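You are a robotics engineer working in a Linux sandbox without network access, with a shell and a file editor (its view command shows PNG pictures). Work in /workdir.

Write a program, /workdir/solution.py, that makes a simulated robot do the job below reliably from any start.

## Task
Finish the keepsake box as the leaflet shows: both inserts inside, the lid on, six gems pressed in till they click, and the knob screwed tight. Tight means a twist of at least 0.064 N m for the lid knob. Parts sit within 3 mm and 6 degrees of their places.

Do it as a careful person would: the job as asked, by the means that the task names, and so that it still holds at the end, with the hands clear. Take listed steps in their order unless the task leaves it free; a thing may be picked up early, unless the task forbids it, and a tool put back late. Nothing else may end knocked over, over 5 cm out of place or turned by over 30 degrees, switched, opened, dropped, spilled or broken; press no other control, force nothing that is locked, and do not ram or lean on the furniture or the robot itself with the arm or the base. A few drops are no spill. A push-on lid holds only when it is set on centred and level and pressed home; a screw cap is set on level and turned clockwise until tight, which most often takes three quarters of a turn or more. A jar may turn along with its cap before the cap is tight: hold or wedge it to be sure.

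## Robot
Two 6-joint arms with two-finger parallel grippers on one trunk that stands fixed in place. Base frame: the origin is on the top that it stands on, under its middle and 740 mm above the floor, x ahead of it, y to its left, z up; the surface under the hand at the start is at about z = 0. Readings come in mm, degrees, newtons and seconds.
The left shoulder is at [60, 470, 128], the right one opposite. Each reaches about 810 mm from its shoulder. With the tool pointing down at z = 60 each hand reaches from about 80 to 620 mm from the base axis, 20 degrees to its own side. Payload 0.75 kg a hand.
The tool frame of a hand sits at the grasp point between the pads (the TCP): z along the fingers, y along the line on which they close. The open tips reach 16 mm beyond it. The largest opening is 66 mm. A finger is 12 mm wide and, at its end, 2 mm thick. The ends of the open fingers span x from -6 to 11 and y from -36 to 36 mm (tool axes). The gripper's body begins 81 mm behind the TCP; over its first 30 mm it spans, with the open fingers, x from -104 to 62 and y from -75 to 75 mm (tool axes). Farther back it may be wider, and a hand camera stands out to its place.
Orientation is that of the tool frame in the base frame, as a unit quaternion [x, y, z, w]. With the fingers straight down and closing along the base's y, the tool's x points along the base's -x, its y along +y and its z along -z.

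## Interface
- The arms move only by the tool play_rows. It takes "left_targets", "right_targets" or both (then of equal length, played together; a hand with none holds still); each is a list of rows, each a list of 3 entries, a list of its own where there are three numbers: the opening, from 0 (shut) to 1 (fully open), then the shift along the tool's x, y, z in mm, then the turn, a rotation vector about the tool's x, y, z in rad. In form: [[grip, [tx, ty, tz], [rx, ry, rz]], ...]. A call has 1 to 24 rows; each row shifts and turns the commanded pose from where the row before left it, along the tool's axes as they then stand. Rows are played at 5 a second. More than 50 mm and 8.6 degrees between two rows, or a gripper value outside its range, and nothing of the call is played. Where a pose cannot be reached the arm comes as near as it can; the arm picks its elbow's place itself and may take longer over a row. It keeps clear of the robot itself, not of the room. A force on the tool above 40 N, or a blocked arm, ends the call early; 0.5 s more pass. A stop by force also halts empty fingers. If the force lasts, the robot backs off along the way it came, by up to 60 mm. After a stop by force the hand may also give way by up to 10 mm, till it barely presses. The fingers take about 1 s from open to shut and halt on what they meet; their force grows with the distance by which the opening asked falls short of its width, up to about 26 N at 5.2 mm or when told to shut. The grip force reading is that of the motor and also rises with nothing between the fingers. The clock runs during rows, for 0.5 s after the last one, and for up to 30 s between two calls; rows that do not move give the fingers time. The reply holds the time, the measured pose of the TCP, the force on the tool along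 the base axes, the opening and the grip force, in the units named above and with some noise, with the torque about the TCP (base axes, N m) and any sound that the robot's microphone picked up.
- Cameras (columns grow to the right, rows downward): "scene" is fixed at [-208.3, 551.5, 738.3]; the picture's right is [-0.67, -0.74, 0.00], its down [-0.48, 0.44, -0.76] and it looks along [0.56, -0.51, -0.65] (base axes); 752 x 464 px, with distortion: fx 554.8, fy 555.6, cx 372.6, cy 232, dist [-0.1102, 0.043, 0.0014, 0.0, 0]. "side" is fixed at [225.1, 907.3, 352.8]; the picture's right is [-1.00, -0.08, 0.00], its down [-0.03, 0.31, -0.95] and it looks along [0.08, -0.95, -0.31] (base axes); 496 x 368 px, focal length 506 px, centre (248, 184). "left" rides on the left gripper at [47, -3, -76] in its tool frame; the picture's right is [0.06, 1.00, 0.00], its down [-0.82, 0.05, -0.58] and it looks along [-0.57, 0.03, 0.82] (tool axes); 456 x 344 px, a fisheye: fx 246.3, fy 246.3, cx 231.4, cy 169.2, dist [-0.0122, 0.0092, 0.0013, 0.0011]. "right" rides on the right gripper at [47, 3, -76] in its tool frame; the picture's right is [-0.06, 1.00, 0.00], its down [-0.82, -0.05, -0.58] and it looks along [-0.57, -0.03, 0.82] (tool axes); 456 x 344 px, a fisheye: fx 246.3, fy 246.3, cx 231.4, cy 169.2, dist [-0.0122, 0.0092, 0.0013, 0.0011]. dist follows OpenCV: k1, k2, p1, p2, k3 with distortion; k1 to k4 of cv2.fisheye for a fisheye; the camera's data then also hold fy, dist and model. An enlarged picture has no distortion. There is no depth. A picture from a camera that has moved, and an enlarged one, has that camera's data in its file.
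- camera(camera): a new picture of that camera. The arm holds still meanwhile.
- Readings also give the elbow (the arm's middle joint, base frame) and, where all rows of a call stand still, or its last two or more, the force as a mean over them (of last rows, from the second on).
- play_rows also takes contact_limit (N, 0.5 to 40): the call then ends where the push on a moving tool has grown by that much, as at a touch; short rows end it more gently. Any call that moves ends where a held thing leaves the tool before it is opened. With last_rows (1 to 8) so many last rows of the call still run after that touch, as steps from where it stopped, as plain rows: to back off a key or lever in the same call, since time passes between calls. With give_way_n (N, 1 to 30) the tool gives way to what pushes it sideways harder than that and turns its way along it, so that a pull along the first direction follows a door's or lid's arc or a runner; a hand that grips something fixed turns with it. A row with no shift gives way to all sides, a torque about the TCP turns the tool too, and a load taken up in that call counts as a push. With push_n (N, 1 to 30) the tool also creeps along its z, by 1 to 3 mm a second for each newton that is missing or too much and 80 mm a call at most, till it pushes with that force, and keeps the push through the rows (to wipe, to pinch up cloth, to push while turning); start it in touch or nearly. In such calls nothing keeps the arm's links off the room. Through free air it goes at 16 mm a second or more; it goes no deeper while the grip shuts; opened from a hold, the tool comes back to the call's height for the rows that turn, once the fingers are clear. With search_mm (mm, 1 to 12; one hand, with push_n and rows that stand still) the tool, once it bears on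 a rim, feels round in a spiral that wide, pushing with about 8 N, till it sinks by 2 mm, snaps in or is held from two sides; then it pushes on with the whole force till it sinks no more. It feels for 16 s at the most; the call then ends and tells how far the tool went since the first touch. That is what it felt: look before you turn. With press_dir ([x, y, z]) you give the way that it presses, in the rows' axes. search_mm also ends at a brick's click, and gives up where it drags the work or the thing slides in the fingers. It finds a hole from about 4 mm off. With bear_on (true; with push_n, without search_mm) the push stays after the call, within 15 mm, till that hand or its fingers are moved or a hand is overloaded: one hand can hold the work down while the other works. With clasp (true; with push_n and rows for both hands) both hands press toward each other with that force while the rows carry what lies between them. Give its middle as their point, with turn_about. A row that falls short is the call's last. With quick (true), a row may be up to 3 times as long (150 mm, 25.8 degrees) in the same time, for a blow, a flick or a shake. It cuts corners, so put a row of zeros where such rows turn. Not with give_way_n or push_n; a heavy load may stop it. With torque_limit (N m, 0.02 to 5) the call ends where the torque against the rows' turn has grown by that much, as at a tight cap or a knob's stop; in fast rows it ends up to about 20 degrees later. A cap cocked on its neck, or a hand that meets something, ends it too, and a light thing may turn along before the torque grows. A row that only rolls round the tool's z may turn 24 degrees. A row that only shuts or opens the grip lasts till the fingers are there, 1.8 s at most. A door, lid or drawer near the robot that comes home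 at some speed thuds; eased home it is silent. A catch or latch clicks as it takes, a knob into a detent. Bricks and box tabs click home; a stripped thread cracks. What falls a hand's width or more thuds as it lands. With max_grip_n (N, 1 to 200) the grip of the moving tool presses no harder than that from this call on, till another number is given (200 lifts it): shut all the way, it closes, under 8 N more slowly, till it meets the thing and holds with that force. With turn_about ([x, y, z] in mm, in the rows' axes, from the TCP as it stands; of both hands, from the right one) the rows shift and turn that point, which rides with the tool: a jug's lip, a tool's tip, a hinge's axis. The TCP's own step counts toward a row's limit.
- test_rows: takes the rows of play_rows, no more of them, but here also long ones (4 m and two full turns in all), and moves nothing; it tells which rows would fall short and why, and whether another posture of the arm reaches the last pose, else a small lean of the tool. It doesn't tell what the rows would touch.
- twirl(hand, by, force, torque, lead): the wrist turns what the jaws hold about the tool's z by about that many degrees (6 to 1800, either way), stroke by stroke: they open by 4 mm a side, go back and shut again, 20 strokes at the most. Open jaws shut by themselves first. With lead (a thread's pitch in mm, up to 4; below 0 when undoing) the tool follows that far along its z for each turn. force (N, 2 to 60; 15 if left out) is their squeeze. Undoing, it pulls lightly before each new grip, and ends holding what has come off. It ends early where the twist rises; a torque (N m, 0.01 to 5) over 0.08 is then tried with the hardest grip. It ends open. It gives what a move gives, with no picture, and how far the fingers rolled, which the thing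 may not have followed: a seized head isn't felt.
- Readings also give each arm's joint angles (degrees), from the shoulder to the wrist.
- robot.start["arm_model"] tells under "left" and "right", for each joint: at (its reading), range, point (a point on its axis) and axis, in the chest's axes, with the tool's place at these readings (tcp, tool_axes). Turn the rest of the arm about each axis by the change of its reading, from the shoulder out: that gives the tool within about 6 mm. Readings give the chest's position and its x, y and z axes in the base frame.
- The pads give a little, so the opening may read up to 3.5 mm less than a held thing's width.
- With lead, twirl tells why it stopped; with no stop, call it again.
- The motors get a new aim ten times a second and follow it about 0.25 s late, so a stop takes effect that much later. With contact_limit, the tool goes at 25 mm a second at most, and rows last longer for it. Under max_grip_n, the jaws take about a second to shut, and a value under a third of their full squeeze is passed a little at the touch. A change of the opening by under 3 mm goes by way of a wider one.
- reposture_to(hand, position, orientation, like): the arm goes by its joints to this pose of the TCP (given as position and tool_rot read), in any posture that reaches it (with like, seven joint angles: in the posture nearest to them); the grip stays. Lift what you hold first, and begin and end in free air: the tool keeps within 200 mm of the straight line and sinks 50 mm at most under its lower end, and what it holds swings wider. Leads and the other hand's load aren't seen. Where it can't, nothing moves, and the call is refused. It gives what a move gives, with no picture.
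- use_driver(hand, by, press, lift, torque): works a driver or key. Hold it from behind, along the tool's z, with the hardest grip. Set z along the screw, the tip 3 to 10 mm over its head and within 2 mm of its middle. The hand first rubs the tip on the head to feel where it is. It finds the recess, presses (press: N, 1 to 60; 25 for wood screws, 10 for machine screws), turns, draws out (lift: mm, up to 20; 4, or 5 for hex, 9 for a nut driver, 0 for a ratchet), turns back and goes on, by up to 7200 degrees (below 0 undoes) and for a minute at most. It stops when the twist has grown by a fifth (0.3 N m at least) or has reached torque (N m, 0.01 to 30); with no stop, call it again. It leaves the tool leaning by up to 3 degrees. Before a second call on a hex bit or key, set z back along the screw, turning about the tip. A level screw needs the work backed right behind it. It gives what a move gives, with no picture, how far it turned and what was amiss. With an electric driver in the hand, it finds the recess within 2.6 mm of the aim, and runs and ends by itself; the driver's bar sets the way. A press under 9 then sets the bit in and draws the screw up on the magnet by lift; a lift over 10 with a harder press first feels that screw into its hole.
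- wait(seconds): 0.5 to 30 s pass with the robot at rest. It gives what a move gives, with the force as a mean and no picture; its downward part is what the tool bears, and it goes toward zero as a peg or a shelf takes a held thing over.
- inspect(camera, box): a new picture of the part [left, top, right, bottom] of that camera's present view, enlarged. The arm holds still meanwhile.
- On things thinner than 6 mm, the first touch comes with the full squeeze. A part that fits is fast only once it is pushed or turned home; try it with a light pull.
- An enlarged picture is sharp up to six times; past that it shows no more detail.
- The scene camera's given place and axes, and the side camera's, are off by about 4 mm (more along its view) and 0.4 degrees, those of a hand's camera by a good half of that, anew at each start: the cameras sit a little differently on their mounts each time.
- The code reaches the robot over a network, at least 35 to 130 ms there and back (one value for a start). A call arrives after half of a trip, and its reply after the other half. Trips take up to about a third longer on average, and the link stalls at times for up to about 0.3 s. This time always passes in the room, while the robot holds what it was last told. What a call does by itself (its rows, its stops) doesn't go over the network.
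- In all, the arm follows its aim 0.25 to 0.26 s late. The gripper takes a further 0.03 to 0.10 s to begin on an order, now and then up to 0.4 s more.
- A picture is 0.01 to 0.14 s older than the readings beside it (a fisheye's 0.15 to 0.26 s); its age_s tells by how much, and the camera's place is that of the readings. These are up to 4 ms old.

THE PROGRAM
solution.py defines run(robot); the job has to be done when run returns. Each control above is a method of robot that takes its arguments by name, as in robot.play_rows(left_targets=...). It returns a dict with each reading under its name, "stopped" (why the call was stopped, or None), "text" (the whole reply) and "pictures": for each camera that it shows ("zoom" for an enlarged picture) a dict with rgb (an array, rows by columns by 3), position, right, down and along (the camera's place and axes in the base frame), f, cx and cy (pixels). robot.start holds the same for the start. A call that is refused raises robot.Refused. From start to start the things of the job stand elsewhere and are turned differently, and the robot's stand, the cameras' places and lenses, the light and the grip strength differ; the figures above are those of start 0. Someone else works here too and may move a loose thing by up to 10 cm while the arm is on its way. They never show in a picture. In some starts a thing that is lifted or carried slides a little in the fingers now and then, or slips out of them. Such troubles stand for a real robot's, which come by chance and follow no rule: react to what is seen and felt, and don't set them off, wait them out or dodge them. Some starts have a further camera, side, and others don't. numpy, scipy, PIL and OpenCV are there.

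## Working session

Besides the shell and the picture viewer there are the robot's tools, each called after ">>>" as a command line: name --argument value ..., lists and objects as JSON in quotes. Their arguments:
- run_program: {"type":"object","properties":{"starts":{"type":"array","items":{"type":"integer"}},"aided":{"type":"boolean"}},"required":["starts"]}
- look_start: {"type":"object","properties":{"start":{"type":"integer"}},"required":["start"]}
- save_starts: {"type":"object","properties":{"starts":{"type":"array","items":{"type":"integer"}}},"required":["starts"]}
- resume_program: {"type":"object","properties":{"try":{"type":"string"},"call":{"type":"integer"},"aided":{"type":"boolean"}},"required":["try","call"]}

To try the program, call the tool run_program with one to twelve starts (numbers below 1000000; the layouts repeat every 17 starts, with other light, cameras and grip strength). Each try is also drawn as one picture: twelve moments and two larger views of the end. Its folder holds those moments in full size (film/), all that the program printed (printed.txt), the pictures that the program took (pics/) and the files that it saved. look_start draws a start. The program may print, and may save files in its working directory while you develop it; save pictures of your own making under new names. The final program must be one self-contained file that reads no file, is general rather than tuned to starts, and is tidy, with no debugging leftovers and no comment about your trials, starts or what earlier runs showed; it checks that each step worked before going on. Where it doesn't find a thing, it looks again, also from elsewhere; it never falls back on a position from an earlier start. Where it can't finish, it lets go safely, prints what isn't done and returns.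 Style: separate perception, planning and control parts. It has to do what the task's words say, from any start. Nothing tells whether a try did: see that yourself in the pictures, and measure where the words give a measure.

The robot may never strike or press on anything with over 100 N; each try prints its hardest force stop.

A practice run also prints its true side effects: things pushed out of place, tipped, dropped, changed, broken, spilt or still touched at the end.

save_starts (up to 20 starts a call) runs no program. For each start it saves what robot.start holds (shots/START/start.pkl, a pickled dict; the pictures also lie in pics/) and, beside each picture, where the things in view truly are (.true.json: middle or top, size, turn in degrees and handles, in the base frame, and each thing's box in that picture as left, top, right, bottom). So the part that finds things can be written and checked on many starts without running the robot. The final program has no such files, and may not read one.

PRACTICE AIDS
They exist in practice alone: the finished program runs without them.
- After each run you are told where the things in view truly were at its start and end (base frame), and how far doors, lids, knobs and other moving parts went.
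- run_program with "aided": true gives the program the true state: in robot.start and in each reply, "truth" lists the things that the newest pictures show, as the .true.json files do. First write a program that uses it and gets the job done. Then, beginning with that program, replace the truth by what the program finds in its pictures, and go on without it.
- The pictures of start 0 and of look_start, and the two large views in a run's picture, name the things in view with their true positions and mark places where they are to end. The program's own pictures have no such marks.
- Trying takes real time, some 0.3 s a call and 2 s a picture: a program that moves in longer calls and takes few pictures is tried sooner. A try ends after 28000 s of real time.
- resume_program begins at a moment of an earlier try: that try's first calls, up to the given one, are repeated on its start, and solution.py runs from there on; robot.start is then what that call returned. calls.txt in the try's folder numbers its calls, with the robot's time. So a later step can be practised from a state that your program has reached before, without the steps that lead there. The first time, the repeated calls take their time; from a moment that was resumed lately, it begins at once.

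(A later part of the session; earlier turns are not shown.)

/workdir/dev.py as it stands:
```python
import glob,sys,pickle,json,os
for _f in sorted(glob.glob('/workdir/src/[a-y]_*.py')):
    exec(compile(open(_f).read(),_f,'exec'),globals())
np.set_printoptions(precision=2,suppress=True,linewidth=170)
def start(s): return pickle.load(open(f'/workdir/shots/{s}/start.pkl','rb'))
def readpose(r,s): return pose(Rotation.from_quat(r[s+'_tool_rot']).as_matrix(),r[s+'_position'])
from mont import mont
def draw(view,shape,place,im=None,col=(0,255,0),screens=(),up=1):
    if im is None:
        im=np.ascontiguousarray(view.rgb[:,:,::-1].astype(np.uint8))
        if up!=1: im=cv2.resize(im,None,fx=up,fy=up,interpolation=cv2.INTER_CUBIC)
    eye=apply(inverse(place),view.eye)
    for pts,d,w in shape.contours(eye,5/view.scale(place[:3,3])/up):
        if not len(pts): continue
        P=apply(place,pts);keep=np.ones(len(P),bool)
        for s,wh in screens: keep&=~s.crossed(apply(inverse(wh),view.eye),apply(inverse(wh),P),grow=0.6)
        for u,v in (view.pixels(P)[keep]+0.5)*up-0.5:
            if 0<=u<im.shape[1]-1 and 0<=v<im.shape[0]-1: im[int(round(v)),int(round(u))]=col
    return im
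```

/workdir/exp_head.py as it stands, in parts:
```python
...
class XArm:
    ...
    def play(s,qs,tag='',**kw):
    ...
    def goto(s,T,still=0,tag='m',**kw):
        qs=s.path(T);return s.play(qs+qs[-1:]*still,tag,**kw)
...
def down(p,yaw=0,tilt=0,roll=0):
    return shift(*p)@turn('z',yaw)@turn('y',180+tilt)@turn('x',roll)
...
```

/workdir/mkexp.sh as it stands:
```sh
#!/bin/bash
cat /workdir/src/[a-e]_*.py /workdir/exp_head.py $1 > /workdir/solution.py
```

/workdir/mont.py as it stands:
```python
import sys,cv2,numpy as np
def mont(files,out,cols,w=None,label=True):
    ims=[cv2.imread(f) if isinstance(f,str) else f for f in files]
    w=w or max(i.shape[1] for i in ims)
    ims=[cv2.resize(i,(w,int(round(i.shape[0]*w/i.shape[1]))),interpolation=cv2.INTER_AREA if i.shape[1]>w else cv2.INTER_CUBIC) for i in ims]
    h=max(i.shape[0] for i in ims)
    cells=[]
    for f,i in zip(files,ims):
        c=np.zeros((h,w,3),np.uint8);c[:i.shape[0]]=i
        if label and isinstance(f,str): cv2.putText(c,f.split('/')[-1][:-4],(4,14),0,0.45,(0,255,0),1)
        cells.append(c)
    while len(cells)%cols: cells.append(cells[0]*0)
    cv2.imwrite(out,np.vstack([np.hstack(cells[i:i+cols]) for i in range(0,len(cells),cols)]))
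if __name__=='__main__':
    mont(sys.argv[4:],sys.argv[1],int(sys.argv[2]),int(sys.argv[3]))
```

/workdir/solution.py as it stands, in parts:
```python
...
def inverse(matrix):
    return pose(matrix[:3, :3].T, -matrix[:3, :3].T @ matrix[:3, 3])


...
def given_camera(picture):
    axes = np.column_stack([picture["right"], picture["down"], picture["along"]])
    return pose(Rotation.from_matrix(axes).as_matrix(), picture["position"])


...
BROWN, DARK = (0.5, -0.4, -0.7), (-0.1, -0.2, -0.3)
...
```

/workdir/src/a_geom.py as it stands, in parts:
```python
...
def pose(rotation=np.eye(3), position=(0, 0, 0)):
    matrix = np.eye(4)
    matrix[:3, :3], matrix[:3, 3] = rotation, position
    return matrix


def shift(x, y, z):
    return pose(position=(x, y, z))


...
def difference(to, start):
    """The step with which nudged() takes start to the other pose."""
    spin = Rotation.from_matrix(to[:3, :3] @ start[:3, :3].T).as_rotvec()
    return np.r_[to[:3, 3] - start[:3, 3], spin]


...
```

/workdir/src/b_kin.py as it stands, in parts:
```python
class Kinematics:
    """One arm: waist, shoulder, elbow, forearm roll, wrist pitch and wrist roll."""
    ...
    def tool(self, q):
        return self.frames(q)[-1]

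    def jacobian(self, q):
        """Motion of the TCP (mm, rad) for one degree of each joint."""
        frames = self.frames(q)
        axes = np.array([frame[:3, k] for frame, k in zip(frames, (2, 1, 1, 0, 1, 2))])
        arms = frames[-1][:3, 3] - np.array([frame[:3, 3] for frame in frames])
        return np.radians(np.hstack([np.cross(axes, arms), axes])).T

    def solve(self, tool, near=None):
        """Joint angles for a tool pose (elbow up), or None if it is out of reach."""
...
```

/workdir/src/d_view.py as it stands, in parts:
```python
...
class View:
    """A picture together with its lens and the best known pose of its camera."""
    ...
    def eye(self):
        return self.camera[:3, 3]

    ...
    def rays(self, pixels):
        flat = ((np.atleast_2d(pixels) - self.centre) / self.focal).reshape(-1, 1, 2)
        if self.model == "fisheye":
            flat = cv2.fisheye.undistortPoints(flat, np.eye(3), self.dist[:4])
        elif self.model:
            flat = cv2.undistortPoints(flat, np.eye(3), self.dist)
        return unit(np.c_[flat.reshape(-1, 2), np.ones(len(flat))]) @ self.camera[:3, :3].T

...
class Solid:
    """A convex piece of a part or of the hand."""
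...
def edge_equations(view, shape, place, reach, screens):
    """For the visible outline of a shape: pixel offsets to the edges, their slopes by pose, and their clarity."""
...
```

View /workdir/v/a.png

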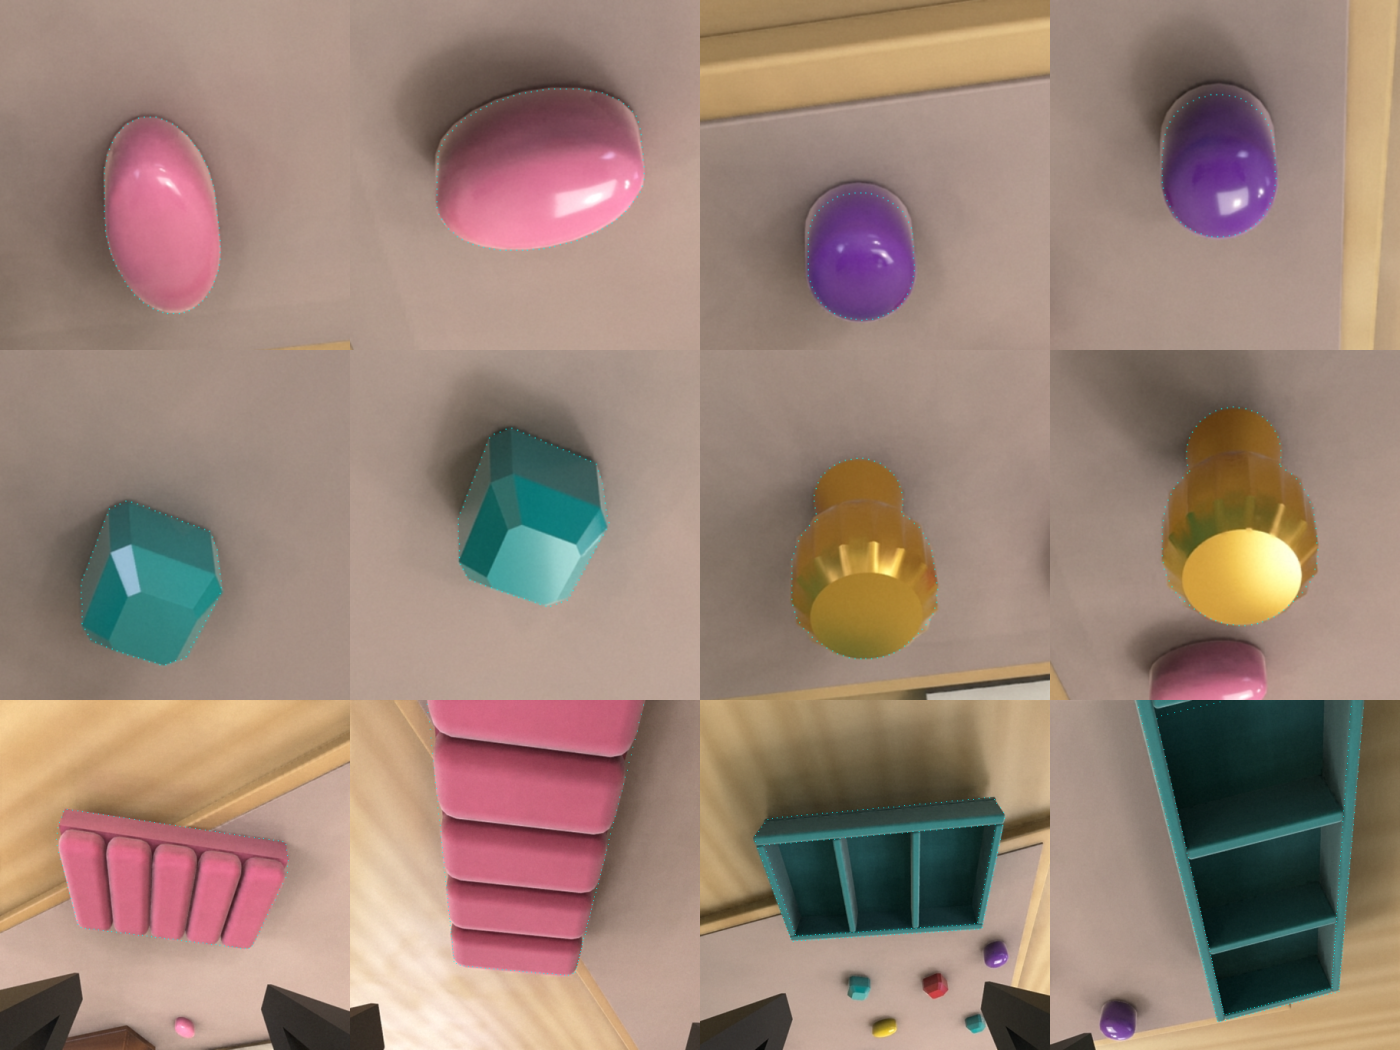

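```bash
cd /workdir
cat > t7.py <<'EOF'
from dev import *
L=pickle.load(open('runs/006_start12/log.pkl','rb'));st=start(12)
G=[e for e in L if e.get('pic') and e['tag']=='grip']
ims=[]
for e in G:
    p=e['r']['pictures']['zoom'];s=e['side']
    im=p['rgb'][:,:,::-1].astype(float)
    im=np.clip((im/255)**0.6*255,0,255).astype(np.uint8)
    ims.append(im);print(s,e['last'][s+'_grip_width'],p['f'],p['cx'],p['cy'])
mont([ims[i] for i in (1,3,4,6,8,9)],'v/a.png',3,456)
for s in range(0,17,4):
    st=start(s)
    for side in('left','right'): print((inverse(readpose(st,side))@given_camera(st['pictures'][side]))[:3].T.ravel().round(3))
EOF
python3 t7.py
```

```text
left 66.1 536.3 231.5 275.6
left 50.0 536.3 231.5 275.6
left 32.9 536.3 231.5 275.6
left 16.0 536.3 231.5 275.6
left 5.9 536.3 231.5 275.6
right 66.1 536.3 231.5 275.6
right 50.0 536.3 231.5 275.6
right 32.9 536.3 231.5 275.6
right 16.0 536.3 231.5 275.6
right 5.9 536.3 231.5 275.6
[  0.06   1.    -0.    -0.82   0.05  -0.57  -0.57   0.04   0.82  48.05  -1.68 -75.17]
[ -0.06   1.    -0.    -0.82  -0.05  -0.57  -0.57  -0.03   0.82  46.39   2.85 -75.92]
[  0.06   1.     0.    -0.82   0.05  -0.57  -0.57   0.03   0.82  47.13  -4.32 -75.33]
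[ -0.06   1.     0.    -0.82  -0.05  -0.57  -0.57  -0.04   0.82  47.19   3.27 -75.4 ]
[  0.06   1.     0.    -0.82   0.05  -0.57  -0.57   0.04   0.82  47.26  -1.97 -75.79]
[ -0.06   1.     0.    -0.82  -0.05  -0.57  -0.57  -0.03   0.82  46.49   2.55 -75.71]
[  0.06   1.    -0.    -0.82   0.05  -0.57  -0.57   0.04   0.82  48.2   -1.43 -75.36]
[ -0.06   1.    -0.    -0.82  -0.05  -0.57  -0.57  -0.03   0.82  46.29   2.55 -75.63]
[  0.06   1.     0.    -0.82   0.05  -0.58  -0.58   0.03   0.82  47.45  -4.43 -75.43]
[ -0.06   1.    -0.    -0.82  -0.05  -0.57  -0.57  -0.03   0.82  47.19   3.26 -75.62]
```

View /workdir/v/a.png

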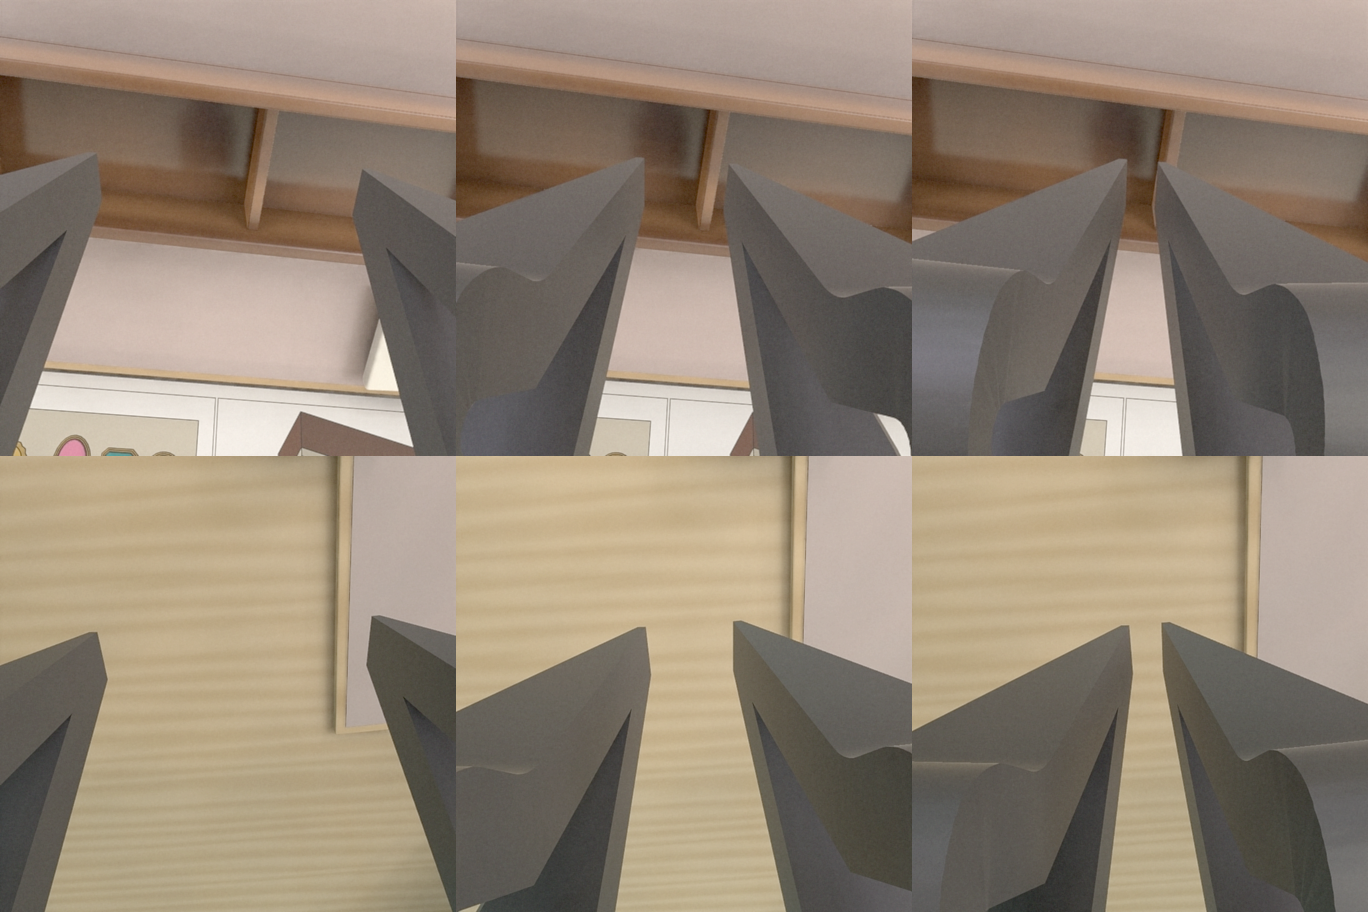

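```bash
cd /workdir && cat > t8.py <<'EOF'
from dev import *
for side in ('left','right'):
    ims=[];Ms=[]
    for s in range(17):
        st=start(s);im=st['pictures'][side]['rgb'][:,:,::-1]
        Ms.append(inverse(readpose(st,side))@given_camera(st['pictures'][side]))
        if s<12: ims.append(cv2.resize(np.hstack([im[105:155,130:165],im[105:155,290:325]]),None,fx=3,fy=3,interpolation=cv2.INTER_CUBIC))
    for i in ims: i[::30,::3]=(0,255,0);i[::3,::30]=(0,255,0)
    mont(ims,f'v/{side}.png',6)
    Ms=np.array(Ms);print(Ms[:,:3,3].mean(0),Ms[:,:3,3].std(0));R=Rotation.from_matrix(Ms[:,:3,:3]);print(R.mean().as_matrix().T.round(4).tolist(),np.degrees((R*R.mean().inv()).as_rotvec().std(0)))
mont(['v/left.png','v/right.png'],'v/a.png',1,label=False)
EOF
python3 t8.py
```

```text
[ 47.21  -2.62 -75.45] [0.71 1.16 0.19]
[[0.0603, 0.9982, 0.0003], [-0.8166, 0.0495, -0.5751], [-0.574, 0.0344, 0.8181]] [0.08 0.07 0.06]
[ 46.82   2.77 -75.68] [0.44 0.34 0.16]
[[-0.0596, 0.9982, -0.0002], [-0.8166, -0.0489, -0.5751], [-0.5741, -0.0342, 0.8181]] [0.07 0.06 0.08]
```

View /workdir/v/a.png

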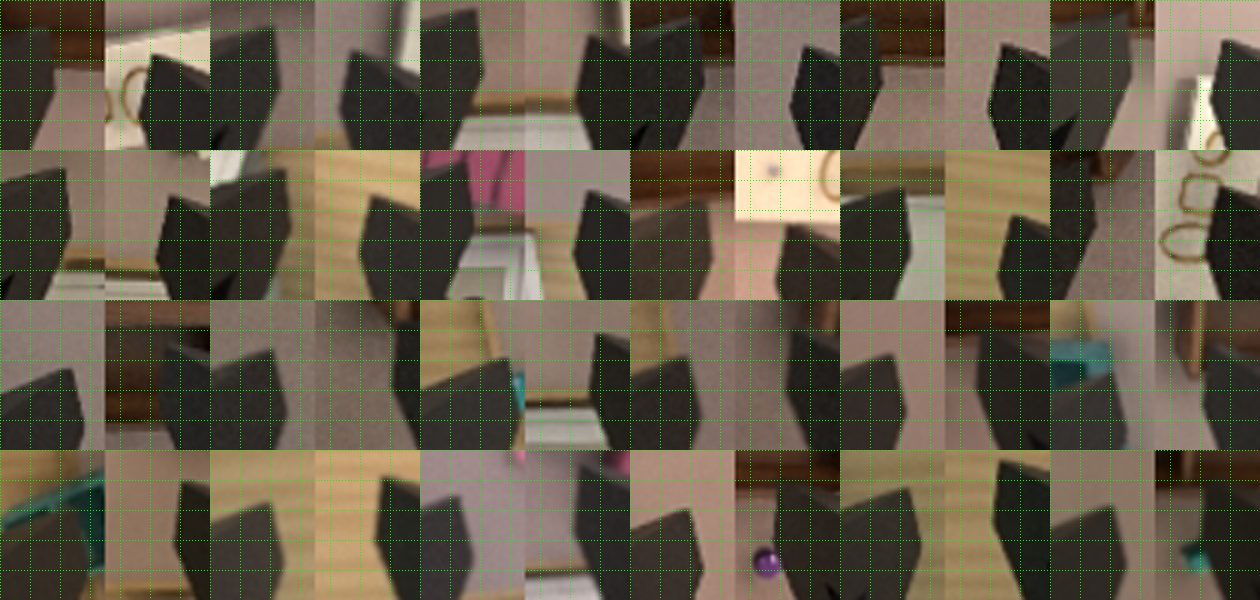

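```bash
cd /workdir && cat > t9.py <<'EOF'
from dev import *
L=pickle.load(open('runs/006_start12/log.pkl','rb'));st=start(12)
for side in('left','right'):
    print(side,(inverse(readpose(st,side))@given_camera(st['pictures'][side]))[:3,3])
    for e in [e for e in L if e.get('pic') and e['side']==side][::2]:
        M=inverse(readpose(e['last'],side))@given_camera(e['r']['pictures']['zoom'])
        print('  ',e['tag'],M[:3,3],e['cq'].round(0),e['last'][side+'_grip_width'])
EOF
python3 t9.py
```

```text
left [ 48.2   -1.43 -75.36]
   grip [ 48.06  -1.32 -75.27] [-59.  24.  73.  -1.  86. -61.] 66.1
   grip [ 48.1   -1.33 -75.4 ] [-59.  24.  73.  -1.  86. -61.] 32.9
   grip [ 48.09  -1.23 -75.39] [-59.  24.  73.  -1.  86. -61.] 5.9
   lid [ 48.16  -1.55 -76.01] [-52. -12. 126.  25.  53. -67.] 65.5
   lid [ 48.01  -1.5  -75.56] [-25.   7. 111.   0.  62. -27.] 65.5
   lid [ 48.05  -1.62 -75.49] [-38.  17.  95.  -0.  67. -40.] 65.5
   lid [ 47.98  -3.91 -75.92] [ -5.   4. 118. -30.  58.  99.] 65.5
   ring insert [ 48.85  -2.5  -75.51] [-53. -21. 136.  -0.  65. -20.] 65.5
   ring insert [ 47.22  -4.48 -75.67] [-20. -26. 146. -31.  71. 116.] 65.5
right [ 46.29   2.55 -75.63]
   grip [ 46.     2.71 -75.57] [ 30. -15. 111.   0.  84.  30.] 66.1
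   grip [ 46.05   2.76 -75.48] [ 30. -15. 111.   0.  84.  30.] 32.9
   grip [ 46.25   2.96 -75.57] [ 30. -15. 111.   0.  84.  30.] 5.9
   earring insert [ 47.19   1.97 -75.72] [ 27. -29. 148.  33.  47. -73.] 66.1
   earring insert [ 47.37   2.21 -75.8 ] [ 43. -14. 131.  11.  62. -87.] 66.1
   lid knob [ 46.32   3.02 -75.51] [ 55.  17. 101. -33.  49.  75.] 66.1
   lid knob [ 46.94   2.1  -75.31] [45. 24. 86. -0. 60.  0.] 66.1
   oval gem [ 46.5    2.76 -75.36] [ 58.  26.  89. -32.  53.  74.] 66.1
   oval gem [ 46.55   2.29 -75.85] [48. 33. 72. -1. 65.  3.] 66.1
   square gem [ 46.53   2.82 -75.37] [ 69.  -1. 128. -39.  48.  94.] 66.1
   square gem [ 46.25   2.16 -75.38] [ 53.   3. 119.  -2.  49.   9.] 66.1
   round gem [ 46.52   3.2  -75.41] [ 88.  -5. 133. -37.  57. 110.] 66.1
   round gem [ 46.52   2.27 -75.73] [ 69.  -7. 130.  -5.  48.  27.] 66.1
```

```bash
cd /workdir
cat > t10.py <<'EOF'
from dev import *
L=pickle.load(open('runs/006_start12/log.pkl','rb'))
def Mnom(side):
    s=1 if side=='left' else -1
    return pose(Rotation.from_matrix(np.array([[s*0.06,0.9982,0],[-0.8166,s*0.0492,-0.5751],[-0.574,s*0.0343,0.8181]]).T).as_matrix(),[47,-s*2.8,-75.6])
class Tips(Shape):
    def __init__(s,p,w):
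        so=[]
        for sg in(1,-1):
            V=np.array([(p['x0'],0,16),(p['x1'],0,16),(p['x0'],p['t'],16),(p['x1'],p['t'],16),(p['xa'],p['ya'],-14),(p['xc'],p['ya'],-14),(p['xb'],p['yb'],-14),(p['xa'],p['yb'],-14)])
            V[:,1]=sg*(V[:,1]+w/2+p['g']);so.append(Solid(V))
        super().__init__(so,DARK)
    def contours(s,eye,spacing):
        return [(a[a[:,2]>-5],b[a[:,2]>-5],c) for a,b,c in super().contours(eye,spacing*0.5)]
p=dict(x0=-5,x1=6,t=1.5,xa=-7,ya=0,xc=15,xb=15,yb=14,g=0.)
sets=[]
for side in('left','right'):
    sets.append([(View(e['r']['pictures']['zoom'],Mnom(side)),e['last'][side+'_grip_width']) for e in L if e.get('pic') and e['tag']=='grip' and e['side']==side])
# read corner pixels for an initial guess
from scipy.optimize import least_squares
def contour(v):
    g=v.rgb.mean(2);m=(g<np.percentile(g,20)*0.5+np.percentile(g,80)*0.5-12).astype(np.uint8)
    return m
pts={'A':[],'B':[]}
obs=[(1,50,(97,633),(107,680),(372,617),(367,665)),(3,16,(645,627),(650,675),(733,621),(734,670))]
v=sets[1][1][0]
for name,i,j in(('A',2,4),('B',3,5)):
    l,r=np.array(obs[0][i])-[0,456],np.array(obs[0][j])-[0,456]
    a,b=v.rays(l*1.0)[0],v.rays(r*1.0)[0]
    t=np.linalg.lstsq(np.c_[b,-a],[0,50,0],rcond=None)[0];print(name,v.eye+a*t[1],v.eye+b*t[0])
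def cost(pp,offs,reach=3):
    c=0;new=[]
    for S,off in zip(sets,offs):
        E=[edge_equations(v,Tips(pp,w),shift(*off),reach,()) for v,w in S]
        o,s,cl=(np.concatenate([e[k] for e in E]) for k in range(3));s=s[:,:3]
        w=cl/(1+(o/(0.4*reach))**2);st=np.linalg.solve((s*w[:,None]).T@s+np.eye(3),s.T@(w*o))
        c+=(cl*np.exp(-.5*((o-s@st)/(0.3*reach))**2)).sum()/len(o);new.append(off+st)
    return -c/2,new
offs=[np.zeros(3)]*2
for reach,h in ((25,1.),(25,1.),(12,.6),(12,.6),(6,.3),(6,.3),(3,.15),(3,.15),(3,.1),(3,.1)):
    for i in range(2): c0,offs=cost(p,offs,reach)
    for k in p:
        if k in('x0','xc','xb'): continue
        for sg in(1,-1):
            while True:
                c1=cost({**p,k:p[k]+sg*h},offs,reach)[0]
                if c1<c0-1e-4: c0=c1;p[k]+=sg*h
                else: break
print(c0,{k:round(x,2) for k,x in p.items()},offs)
mont([draw(sets[a][b][0],Tips(p,sets[a][b][1]),shift(*offs[a]))[130:330] for a,b in((0,1),(0,3),(0,4),(1,1),(1,3),(1,4))],'v/a.png',3,456)
EOF
python3 t10.py
```

```text
A [  6.76 -24.19  15.08] [ 6.86 25.81 15.13]
B [ -3.09 -24.25  15.04] [-2.88 25.75 15.15]
-0.6041538946133631 {'x0': -5, 'x1': 5.3, 't': 1.45, 'xa': -15.4, 'ya': 3.0, 'xc': 15, 'xb': 15, 'yb': 3.0, 'g': 0.0} [array([ 0.7 , -0.57, -1.34]), array([ 1.65,  0.67, -0.4 ])]
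```

View /workdir/v/a.png

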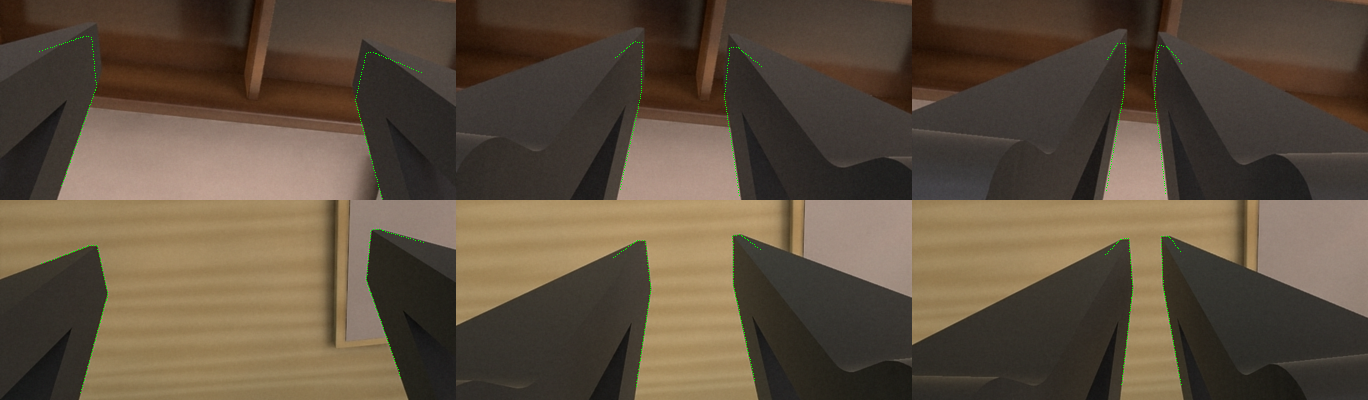

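```bash
cd /workdir && sed -i "s/^p=dict(x0.*/p=dict(x0=-5,x1=5,t=1.3,xa=-15.4,ya=3,xc=15,xb=15,yb=11,g=0.)/; s/^for side in('left','right'):/for side in('right','right'):/; s/if k in('x0','xc','xb'): continue/if k in('x0',): continue/; s/((25,1.),(25,1.),(12,.6),(12,.6),/((12,.6),(12,.6),(6,.3),/; s/offs=\[np.zeros(3)\]\*2/offs=[np.array([1.65,.67,-.4])]*2/" t10.py && python3 t10.py | tail -1; python3 - <<'EOF'
import cv2
im=cv2.imread('/workdir/v/a.png')[:200]
a=cv2.imread('/workdir/runs/003_start5/pics/000_scene.png')[30:180,210:420]
b=cv2.imread('/workdir/shots/0/pics/000_side.png')[0:150,140:350]
c=cv2.imread('/workdir/shots/1/pics/000_scene.png')[70:220,200:410]
import numpy as np
r=np.hstack([cv2.resize(((x/255.)**0.6*255).astype(np.uint8),(456,326),interpolation=cv2.INTER_CUBIC) for x in(a,b,c)])
cv2.imwrite('/workdir/v/a.png',np.vstack([im,r]))
EOF
```

```text
-0.9051981701697664 {'x0': -5, 'x1': 5.45, 't': 1.6, 'xa': -15.1, 'ya': 3, 'xc': 15.5, 'xb': 12.95, 'yb': 11.4, 'g': 0.0} [array([ 1.48,  0.67, -0.54]), array([ 1.48,  0.67, -0.54])]
```

View /workdir/v/a.png

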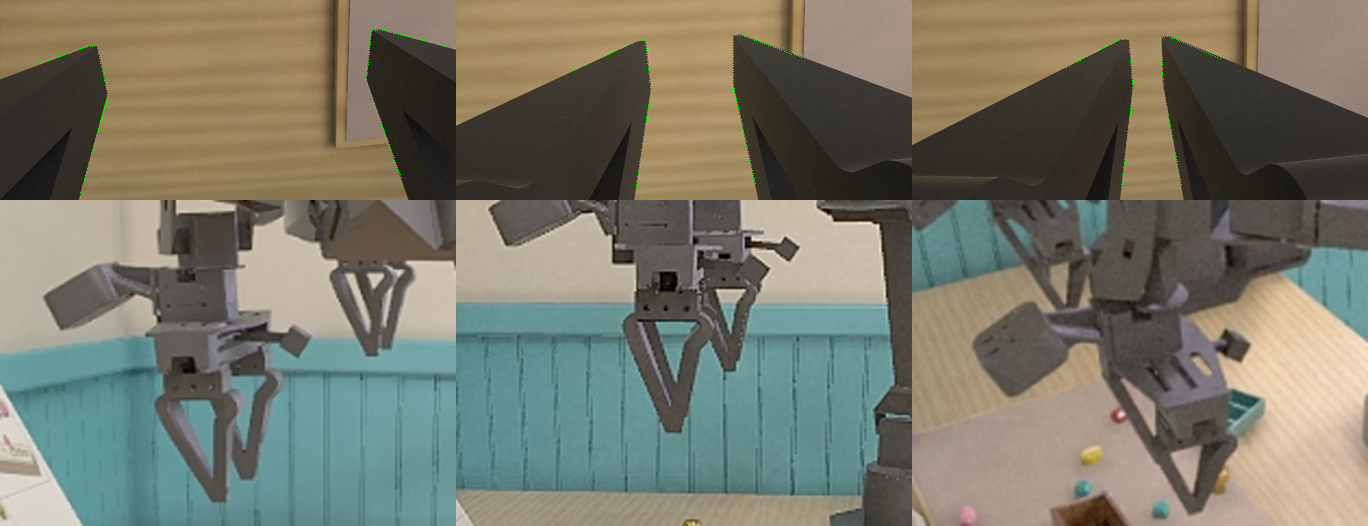

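```bash
cd /workdir
cat > t11.py <<'EOF'
from dev import *
for run,s in (('006_start12',12),):
  L=pickle.load(open(f'runs/{run}/log.pkl','rb'))
  for side in('left','right'):
    k=Kinematics(start(s),side);E=[];Tq=[]
    for e in L:
        if e.get('pic') or e['side']!=side: continue
        r=e['r'];F=r.get(side+'_mean force',r[side+'_wrist_force']);M=r[side+'_moment']
        J=np.degrees(k.jacobian(e['q']));Tq.append(J.T@np.r_[np.array(F)/1000,M]);E.append(e['q']-e['cq'])
    E=np.array(E);Tq=np.array(Tq)
    for j in range(6):
        a,b=np.polyfit(E[:,j],Tq[:,j],1);print(side,j,'Nm/deg %.2f  zero at %.2f  resid %.3f Nm; range'%(a,-b/a,np.std(Tq[:,j]-a*E[:,j]-b)),np.percentile(Tq[:,j],[3,97]))
EOF
python3 t11.py
cat > e2.py <<'EOF'
def main(robot):
    L=XArm(robot,'left');R=XArm(robot,'right')
    rng=np.random.default_rng(0)
    D=np.array([0.4,0.6,-0.6,0.35,0.35,0.5])
    for A,p in((L,[330,60,100]),(R,[300,-150,100])):
      A.goto(down(p),still=2);q0=A.cq.copy()
      for name,amp in (('a',np.linspace(3,0,11)),('b',np.linspace(3,0.6,22)),('c',np.linspace(2,0.6,22)),('d',np.linspace(4,0.6,22)),('e',np.linspace(2.5,0.8,14))):
        for i in range(7):
            q=A.k.solve(down(p+rng.uniform(-4,4,3)))
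            A.play([q+D*a*(-1)**n for n,a in enumerate(amp)]+[q,q],tag=name)
      A.goto(down([280,np.sign(p[1])*300,200]))
EOF
./mkexp.sh e2.py
```

```text
left 0 Nm/deg 0.35  zero at -0.04  resid 0.150 Nm; range [-0.31  0.25]
left 1 Nm/deg 0.24  zero at 0.16  resid 0.763 Nm; range [-1.35  1.4 ]
left 2 Nm/deg 4.32  zero at -0.08  resid 1.497 Nm; range [-3.49  3.77]
left 3 Nm/deg 0.27  zero at 0.46  resid 0.161 Nm; range [-0.26  0.44]
left 4 Nm/deg 0.94  zero at -0.16  resid 1.254 Nm; range [-2.53  2.33]
left 5 Nm/deg 0.12  zero at -0.13  resid 0.071 Nm; range [-0.13  0.15]
right 0 Nm/deg -0.05  zero at -0.49  resid 0.338 Nm; range [-0.59  0.54]
right 1 Nm/deg 0.06  zero at -3.58  resid 0.973 Nm; range [-1.77  1.99]
right 2 Nm/deg 4.08  zero at 0.11  resid 1.840 Nm; range [-3.24  4.53]
right 3 Nm/deg 0.16  zero at 0.15  resid 0.264 Nm; range [-0.52  0.49]
right 4 Nm/deg -0.49  zero at -0.23  resid 1.616 Nm; range [-2.2   3.28]
right 5 Nm/deg 0.07  zero at -0.23  resid 0.081 Nm; range [-0.12  0.13]
```

>>> run_program --starts '[6]' --aided true

```text
start 6: the program ran to its end; ended at 332 s after 74 calls; force stops 0; side effects: none; picture: runs/007_start6/film.png
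truly, at the start (base frame, mm): ring insert middle [166.0, 253.0, 20.0], turned 69.0 degrees; earring insert middle [391.0, -307.0, 19.0], turned -73.0 degrees; keepsake box lid middle [316.0, 310.0, 20.0], turned 116.0 degrees; oval gem middle [140.0, 91.0, 8.0], turned -105.0 degrees; oval gem middle [99.0, -198.0, 6.0], turned 47.0 degrees; square gem middle [244.0, -359.0, 6.0], turned -11.0 degrees; square gem middle [333.0, -208.0, 14.0], turned -147.0 degrees; round gem middle [316.0, -103.0, 14.0], turned -60.0 degrees; round gem middle [218.0, -298.0, 14.0], turned 164.0 degrees; lid knob middle [167.0, -88.0, 22.0], turned 81.0 degrees; keepsake box middle [320.0, 37.0, 28.0], turned -90.0 degrees; keepsake box project board middle [300.0, 37.0, 4.0], turned -90.0 degrees; keepsake box leaflet middle [554.0, 124.0, 133.0], turned -90.0 degrees; yellow oval gem middle [270.0, -173.0, 14.0], turned -70.0 degrees; red square gem middle [215.0, -228.0, 14.0], turned -70.0 degrees
truly, at the end (base frame, mm): ring insert middle [166.0, 253.0, 20.0], turned 69.0 degrees; earring insert middle [391.0, -307.0, 19.0], turned -73.0 degrees; keepsake box lid middle [316.0, 310.0, 20.0], turned 116.0 degrees; oval gem middle [140.0, 91.0, 8.0], turned -105.0 degrees; oval gem middle [99.0, -198.0, 6.0], turned 47.0 degrees; square gem middle [244.0, -359.0, 6.0], turned -11.0 degrees; square gem middle [333.0, -208.0, 14.0], turned -147.0 degrees; round gem middle [316.0, -103.0, 14.0], turned -60.0 degrees; round gem middle [218.0, -298.0, 14.0], turned 164.0 degrees; lid knob middle [167.0, -88.0, 22.0], turned 81.0 degrees; red square gem middle [215.0, -228.0, 14.0], turned -70.0 degrees; yellow oval gem middle [270.0, -173.0, 14.0], turned -70.0 degrees;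 pink t-shirt middle [276.0, 576.0, 32.0], its own corners (two of the hem, then the upper outer ends) [[191.0, 562.0, 2.0], [268.0, 580.0, 1.0], [324.0, 478.0, 1.0], [219.0, 650.0, 1.0]], the middle of its top edge [366.0, 549.0, 2.0], 20% lying open; keepsake box middle [320.0, 37.0, 28.0], turned -90.0 degrees; keepsake box project board middle [300.0, 37.0, 4.0], turned -90.0 degrees; keepsake box leaflet middle [554.0, 124.0, 133.0], turned -90.0 degrees
```

```bash
cd /workdir && cat > t12.py <<'EOF'
from dev import *
L=pickle.load(open('runs/007_start6/log.pkl','rb'))
for side in('left','right'):
  k=Kinematics(start(6),side)
  for n in 'abcde':
    E=[e for e in L if e['tag']==n and e['side']==side]
    X=np.array([difference(k.tool(e['q']),k.tool(e['cq']))[:3] for e in E])
    print(side,n,'q mean',np.mean([e['q']-e['cq'] for e in E],0),'sd',np.std([e['q']-e['cq'] for e in E],0),'xyz',X.mean(0),X.std(0))
L=pickle.load(open('runs/004_start0/log.pkl','rb'))
k=Kinematics(start(0),'left');E=[];W=[]
for e in L:
    if e.get('pic') or not e['tag'].startswith('step'): continue
    r=e['r'];q=k.solve(readpose(r,'left'));E.append(q-k.solve(pose(e['cR'],e['cp'])));W.append(np.r_[np.array(r['left_wrist_force'])/1000,r['left_moment']])
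E=np.array(E);W=np.array(W);T=W@np.degrees(k.jacobian(q))
print(E.std(0),T.std(0),W.std(0)*[1000,1000,1000,1,1,1])
print(np.linalg.lstsq(np.c_[E,np.ones(len(E))],T,rcond=None)[0].T)
EOF
python3 t12.py
```

```text
left a q mean [-0.06  0.28  0.07  0.1  -0.01 -0.02] sd [0.06 0.05 0.14 0.11 0.17 0.07] xyz [-0.36  0.25 -2.69] [0.78 0.54 0.76]
left b q mean [-0.05  0.19  0.08  0.07  0.09 -0.06] sd [0.05 0.08 0.15 0.06 0.2  0.08] xyz [-0.61  0.55 -2.08] [0.31 0.87 0.79]
left c q mean [-0.07  0.04  0.1   0.12  0.1  -0.17] sd [0.03 0.18 0.11 0.07 0.14 0.08] xyz [-0.59  0.6  -0.82] [0.24 0.35 1.47]
left d q mean [-0.07  0.05  0.13  0.07  0.07 -0.22] sd [0.06 0.04 0.12 0.07 0.14 0.12] xyz [-0.8   0.5  -1.09] [0.38 0.53 0.67]
left e q mean [-0.08  0.02  0.27  0.06 -0.01 -0.27] sd [0.02 0.18 0.14 0.06 0.09 0.08] xyz [-1.03  0.74 -1.51] [0.33 0.45 1.5 ]
right a q mean [ 0.02  0.33 -0.02 -0.1  -0.01  0.06] sd [0.07 0.09 0.09 0.06 0.1  0.07] xyz [ 0.14 -0.13 -2.19] [0.36 0.54 0.46]
right b q mean [-0.1   0.27 -0.06  0.03  0.1  -0.14] sd [0.05 0.07 0.1  0.07 0.13 0.12] xyz [ 0.36 -0.48 -1.63] [0.41 0.21 0.31]
right c q mean [ 0.03  0.3  -0.07 -0.06  0.11  0.12] sd [0.05 0.06 0.13 0.06 0.09 0.09] xyz [-0.11 -0.12 -1.79] [0.38 0.67 0.43]
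right d q mean [-0.01  0.23 -0.02 -0.15  0.03  0.09] sd [0.03 0.04 0.08 0.06 0.07 0.08] xyz [ 0.4  -0.43 -1.51] [0.36 0.56 0.59]
right e q mean [-0.01  0.18  0.16 -0.13 -0.1   0.07] sd [0.08 0.08 0.11 0.07 0.09 0.1 ] xyz [ 0.03 -0.76 -2.05] [0.51 0.62 0.69]
[0.18 0.36 0.39 0.05 0.15 0.18] [0.3  0.89 2.43 0.15 1.52 0.07] [4.67 6.44 2.07 0.09 0.08 0.07]
[[ 1.8   0.35  0.26  1.55  0.11 -0.69 -0.28]
 [ 2.07  0.85  3.04  1.68  1.74 -1.81 -0.15]
 [ 4.18 -2.11  5.75  4.44  4.9  -3.52  0.14]
 [ 0.76  0.14  0.08  0.93 -0.01 -0.09 -0.15]
 [ 1.89 -2.1   2.95  2.42  3.22 -1.55  0.14]
 [ 0.16 -0.01  0.02  0.19  0.01  0.22  0.02]]
```

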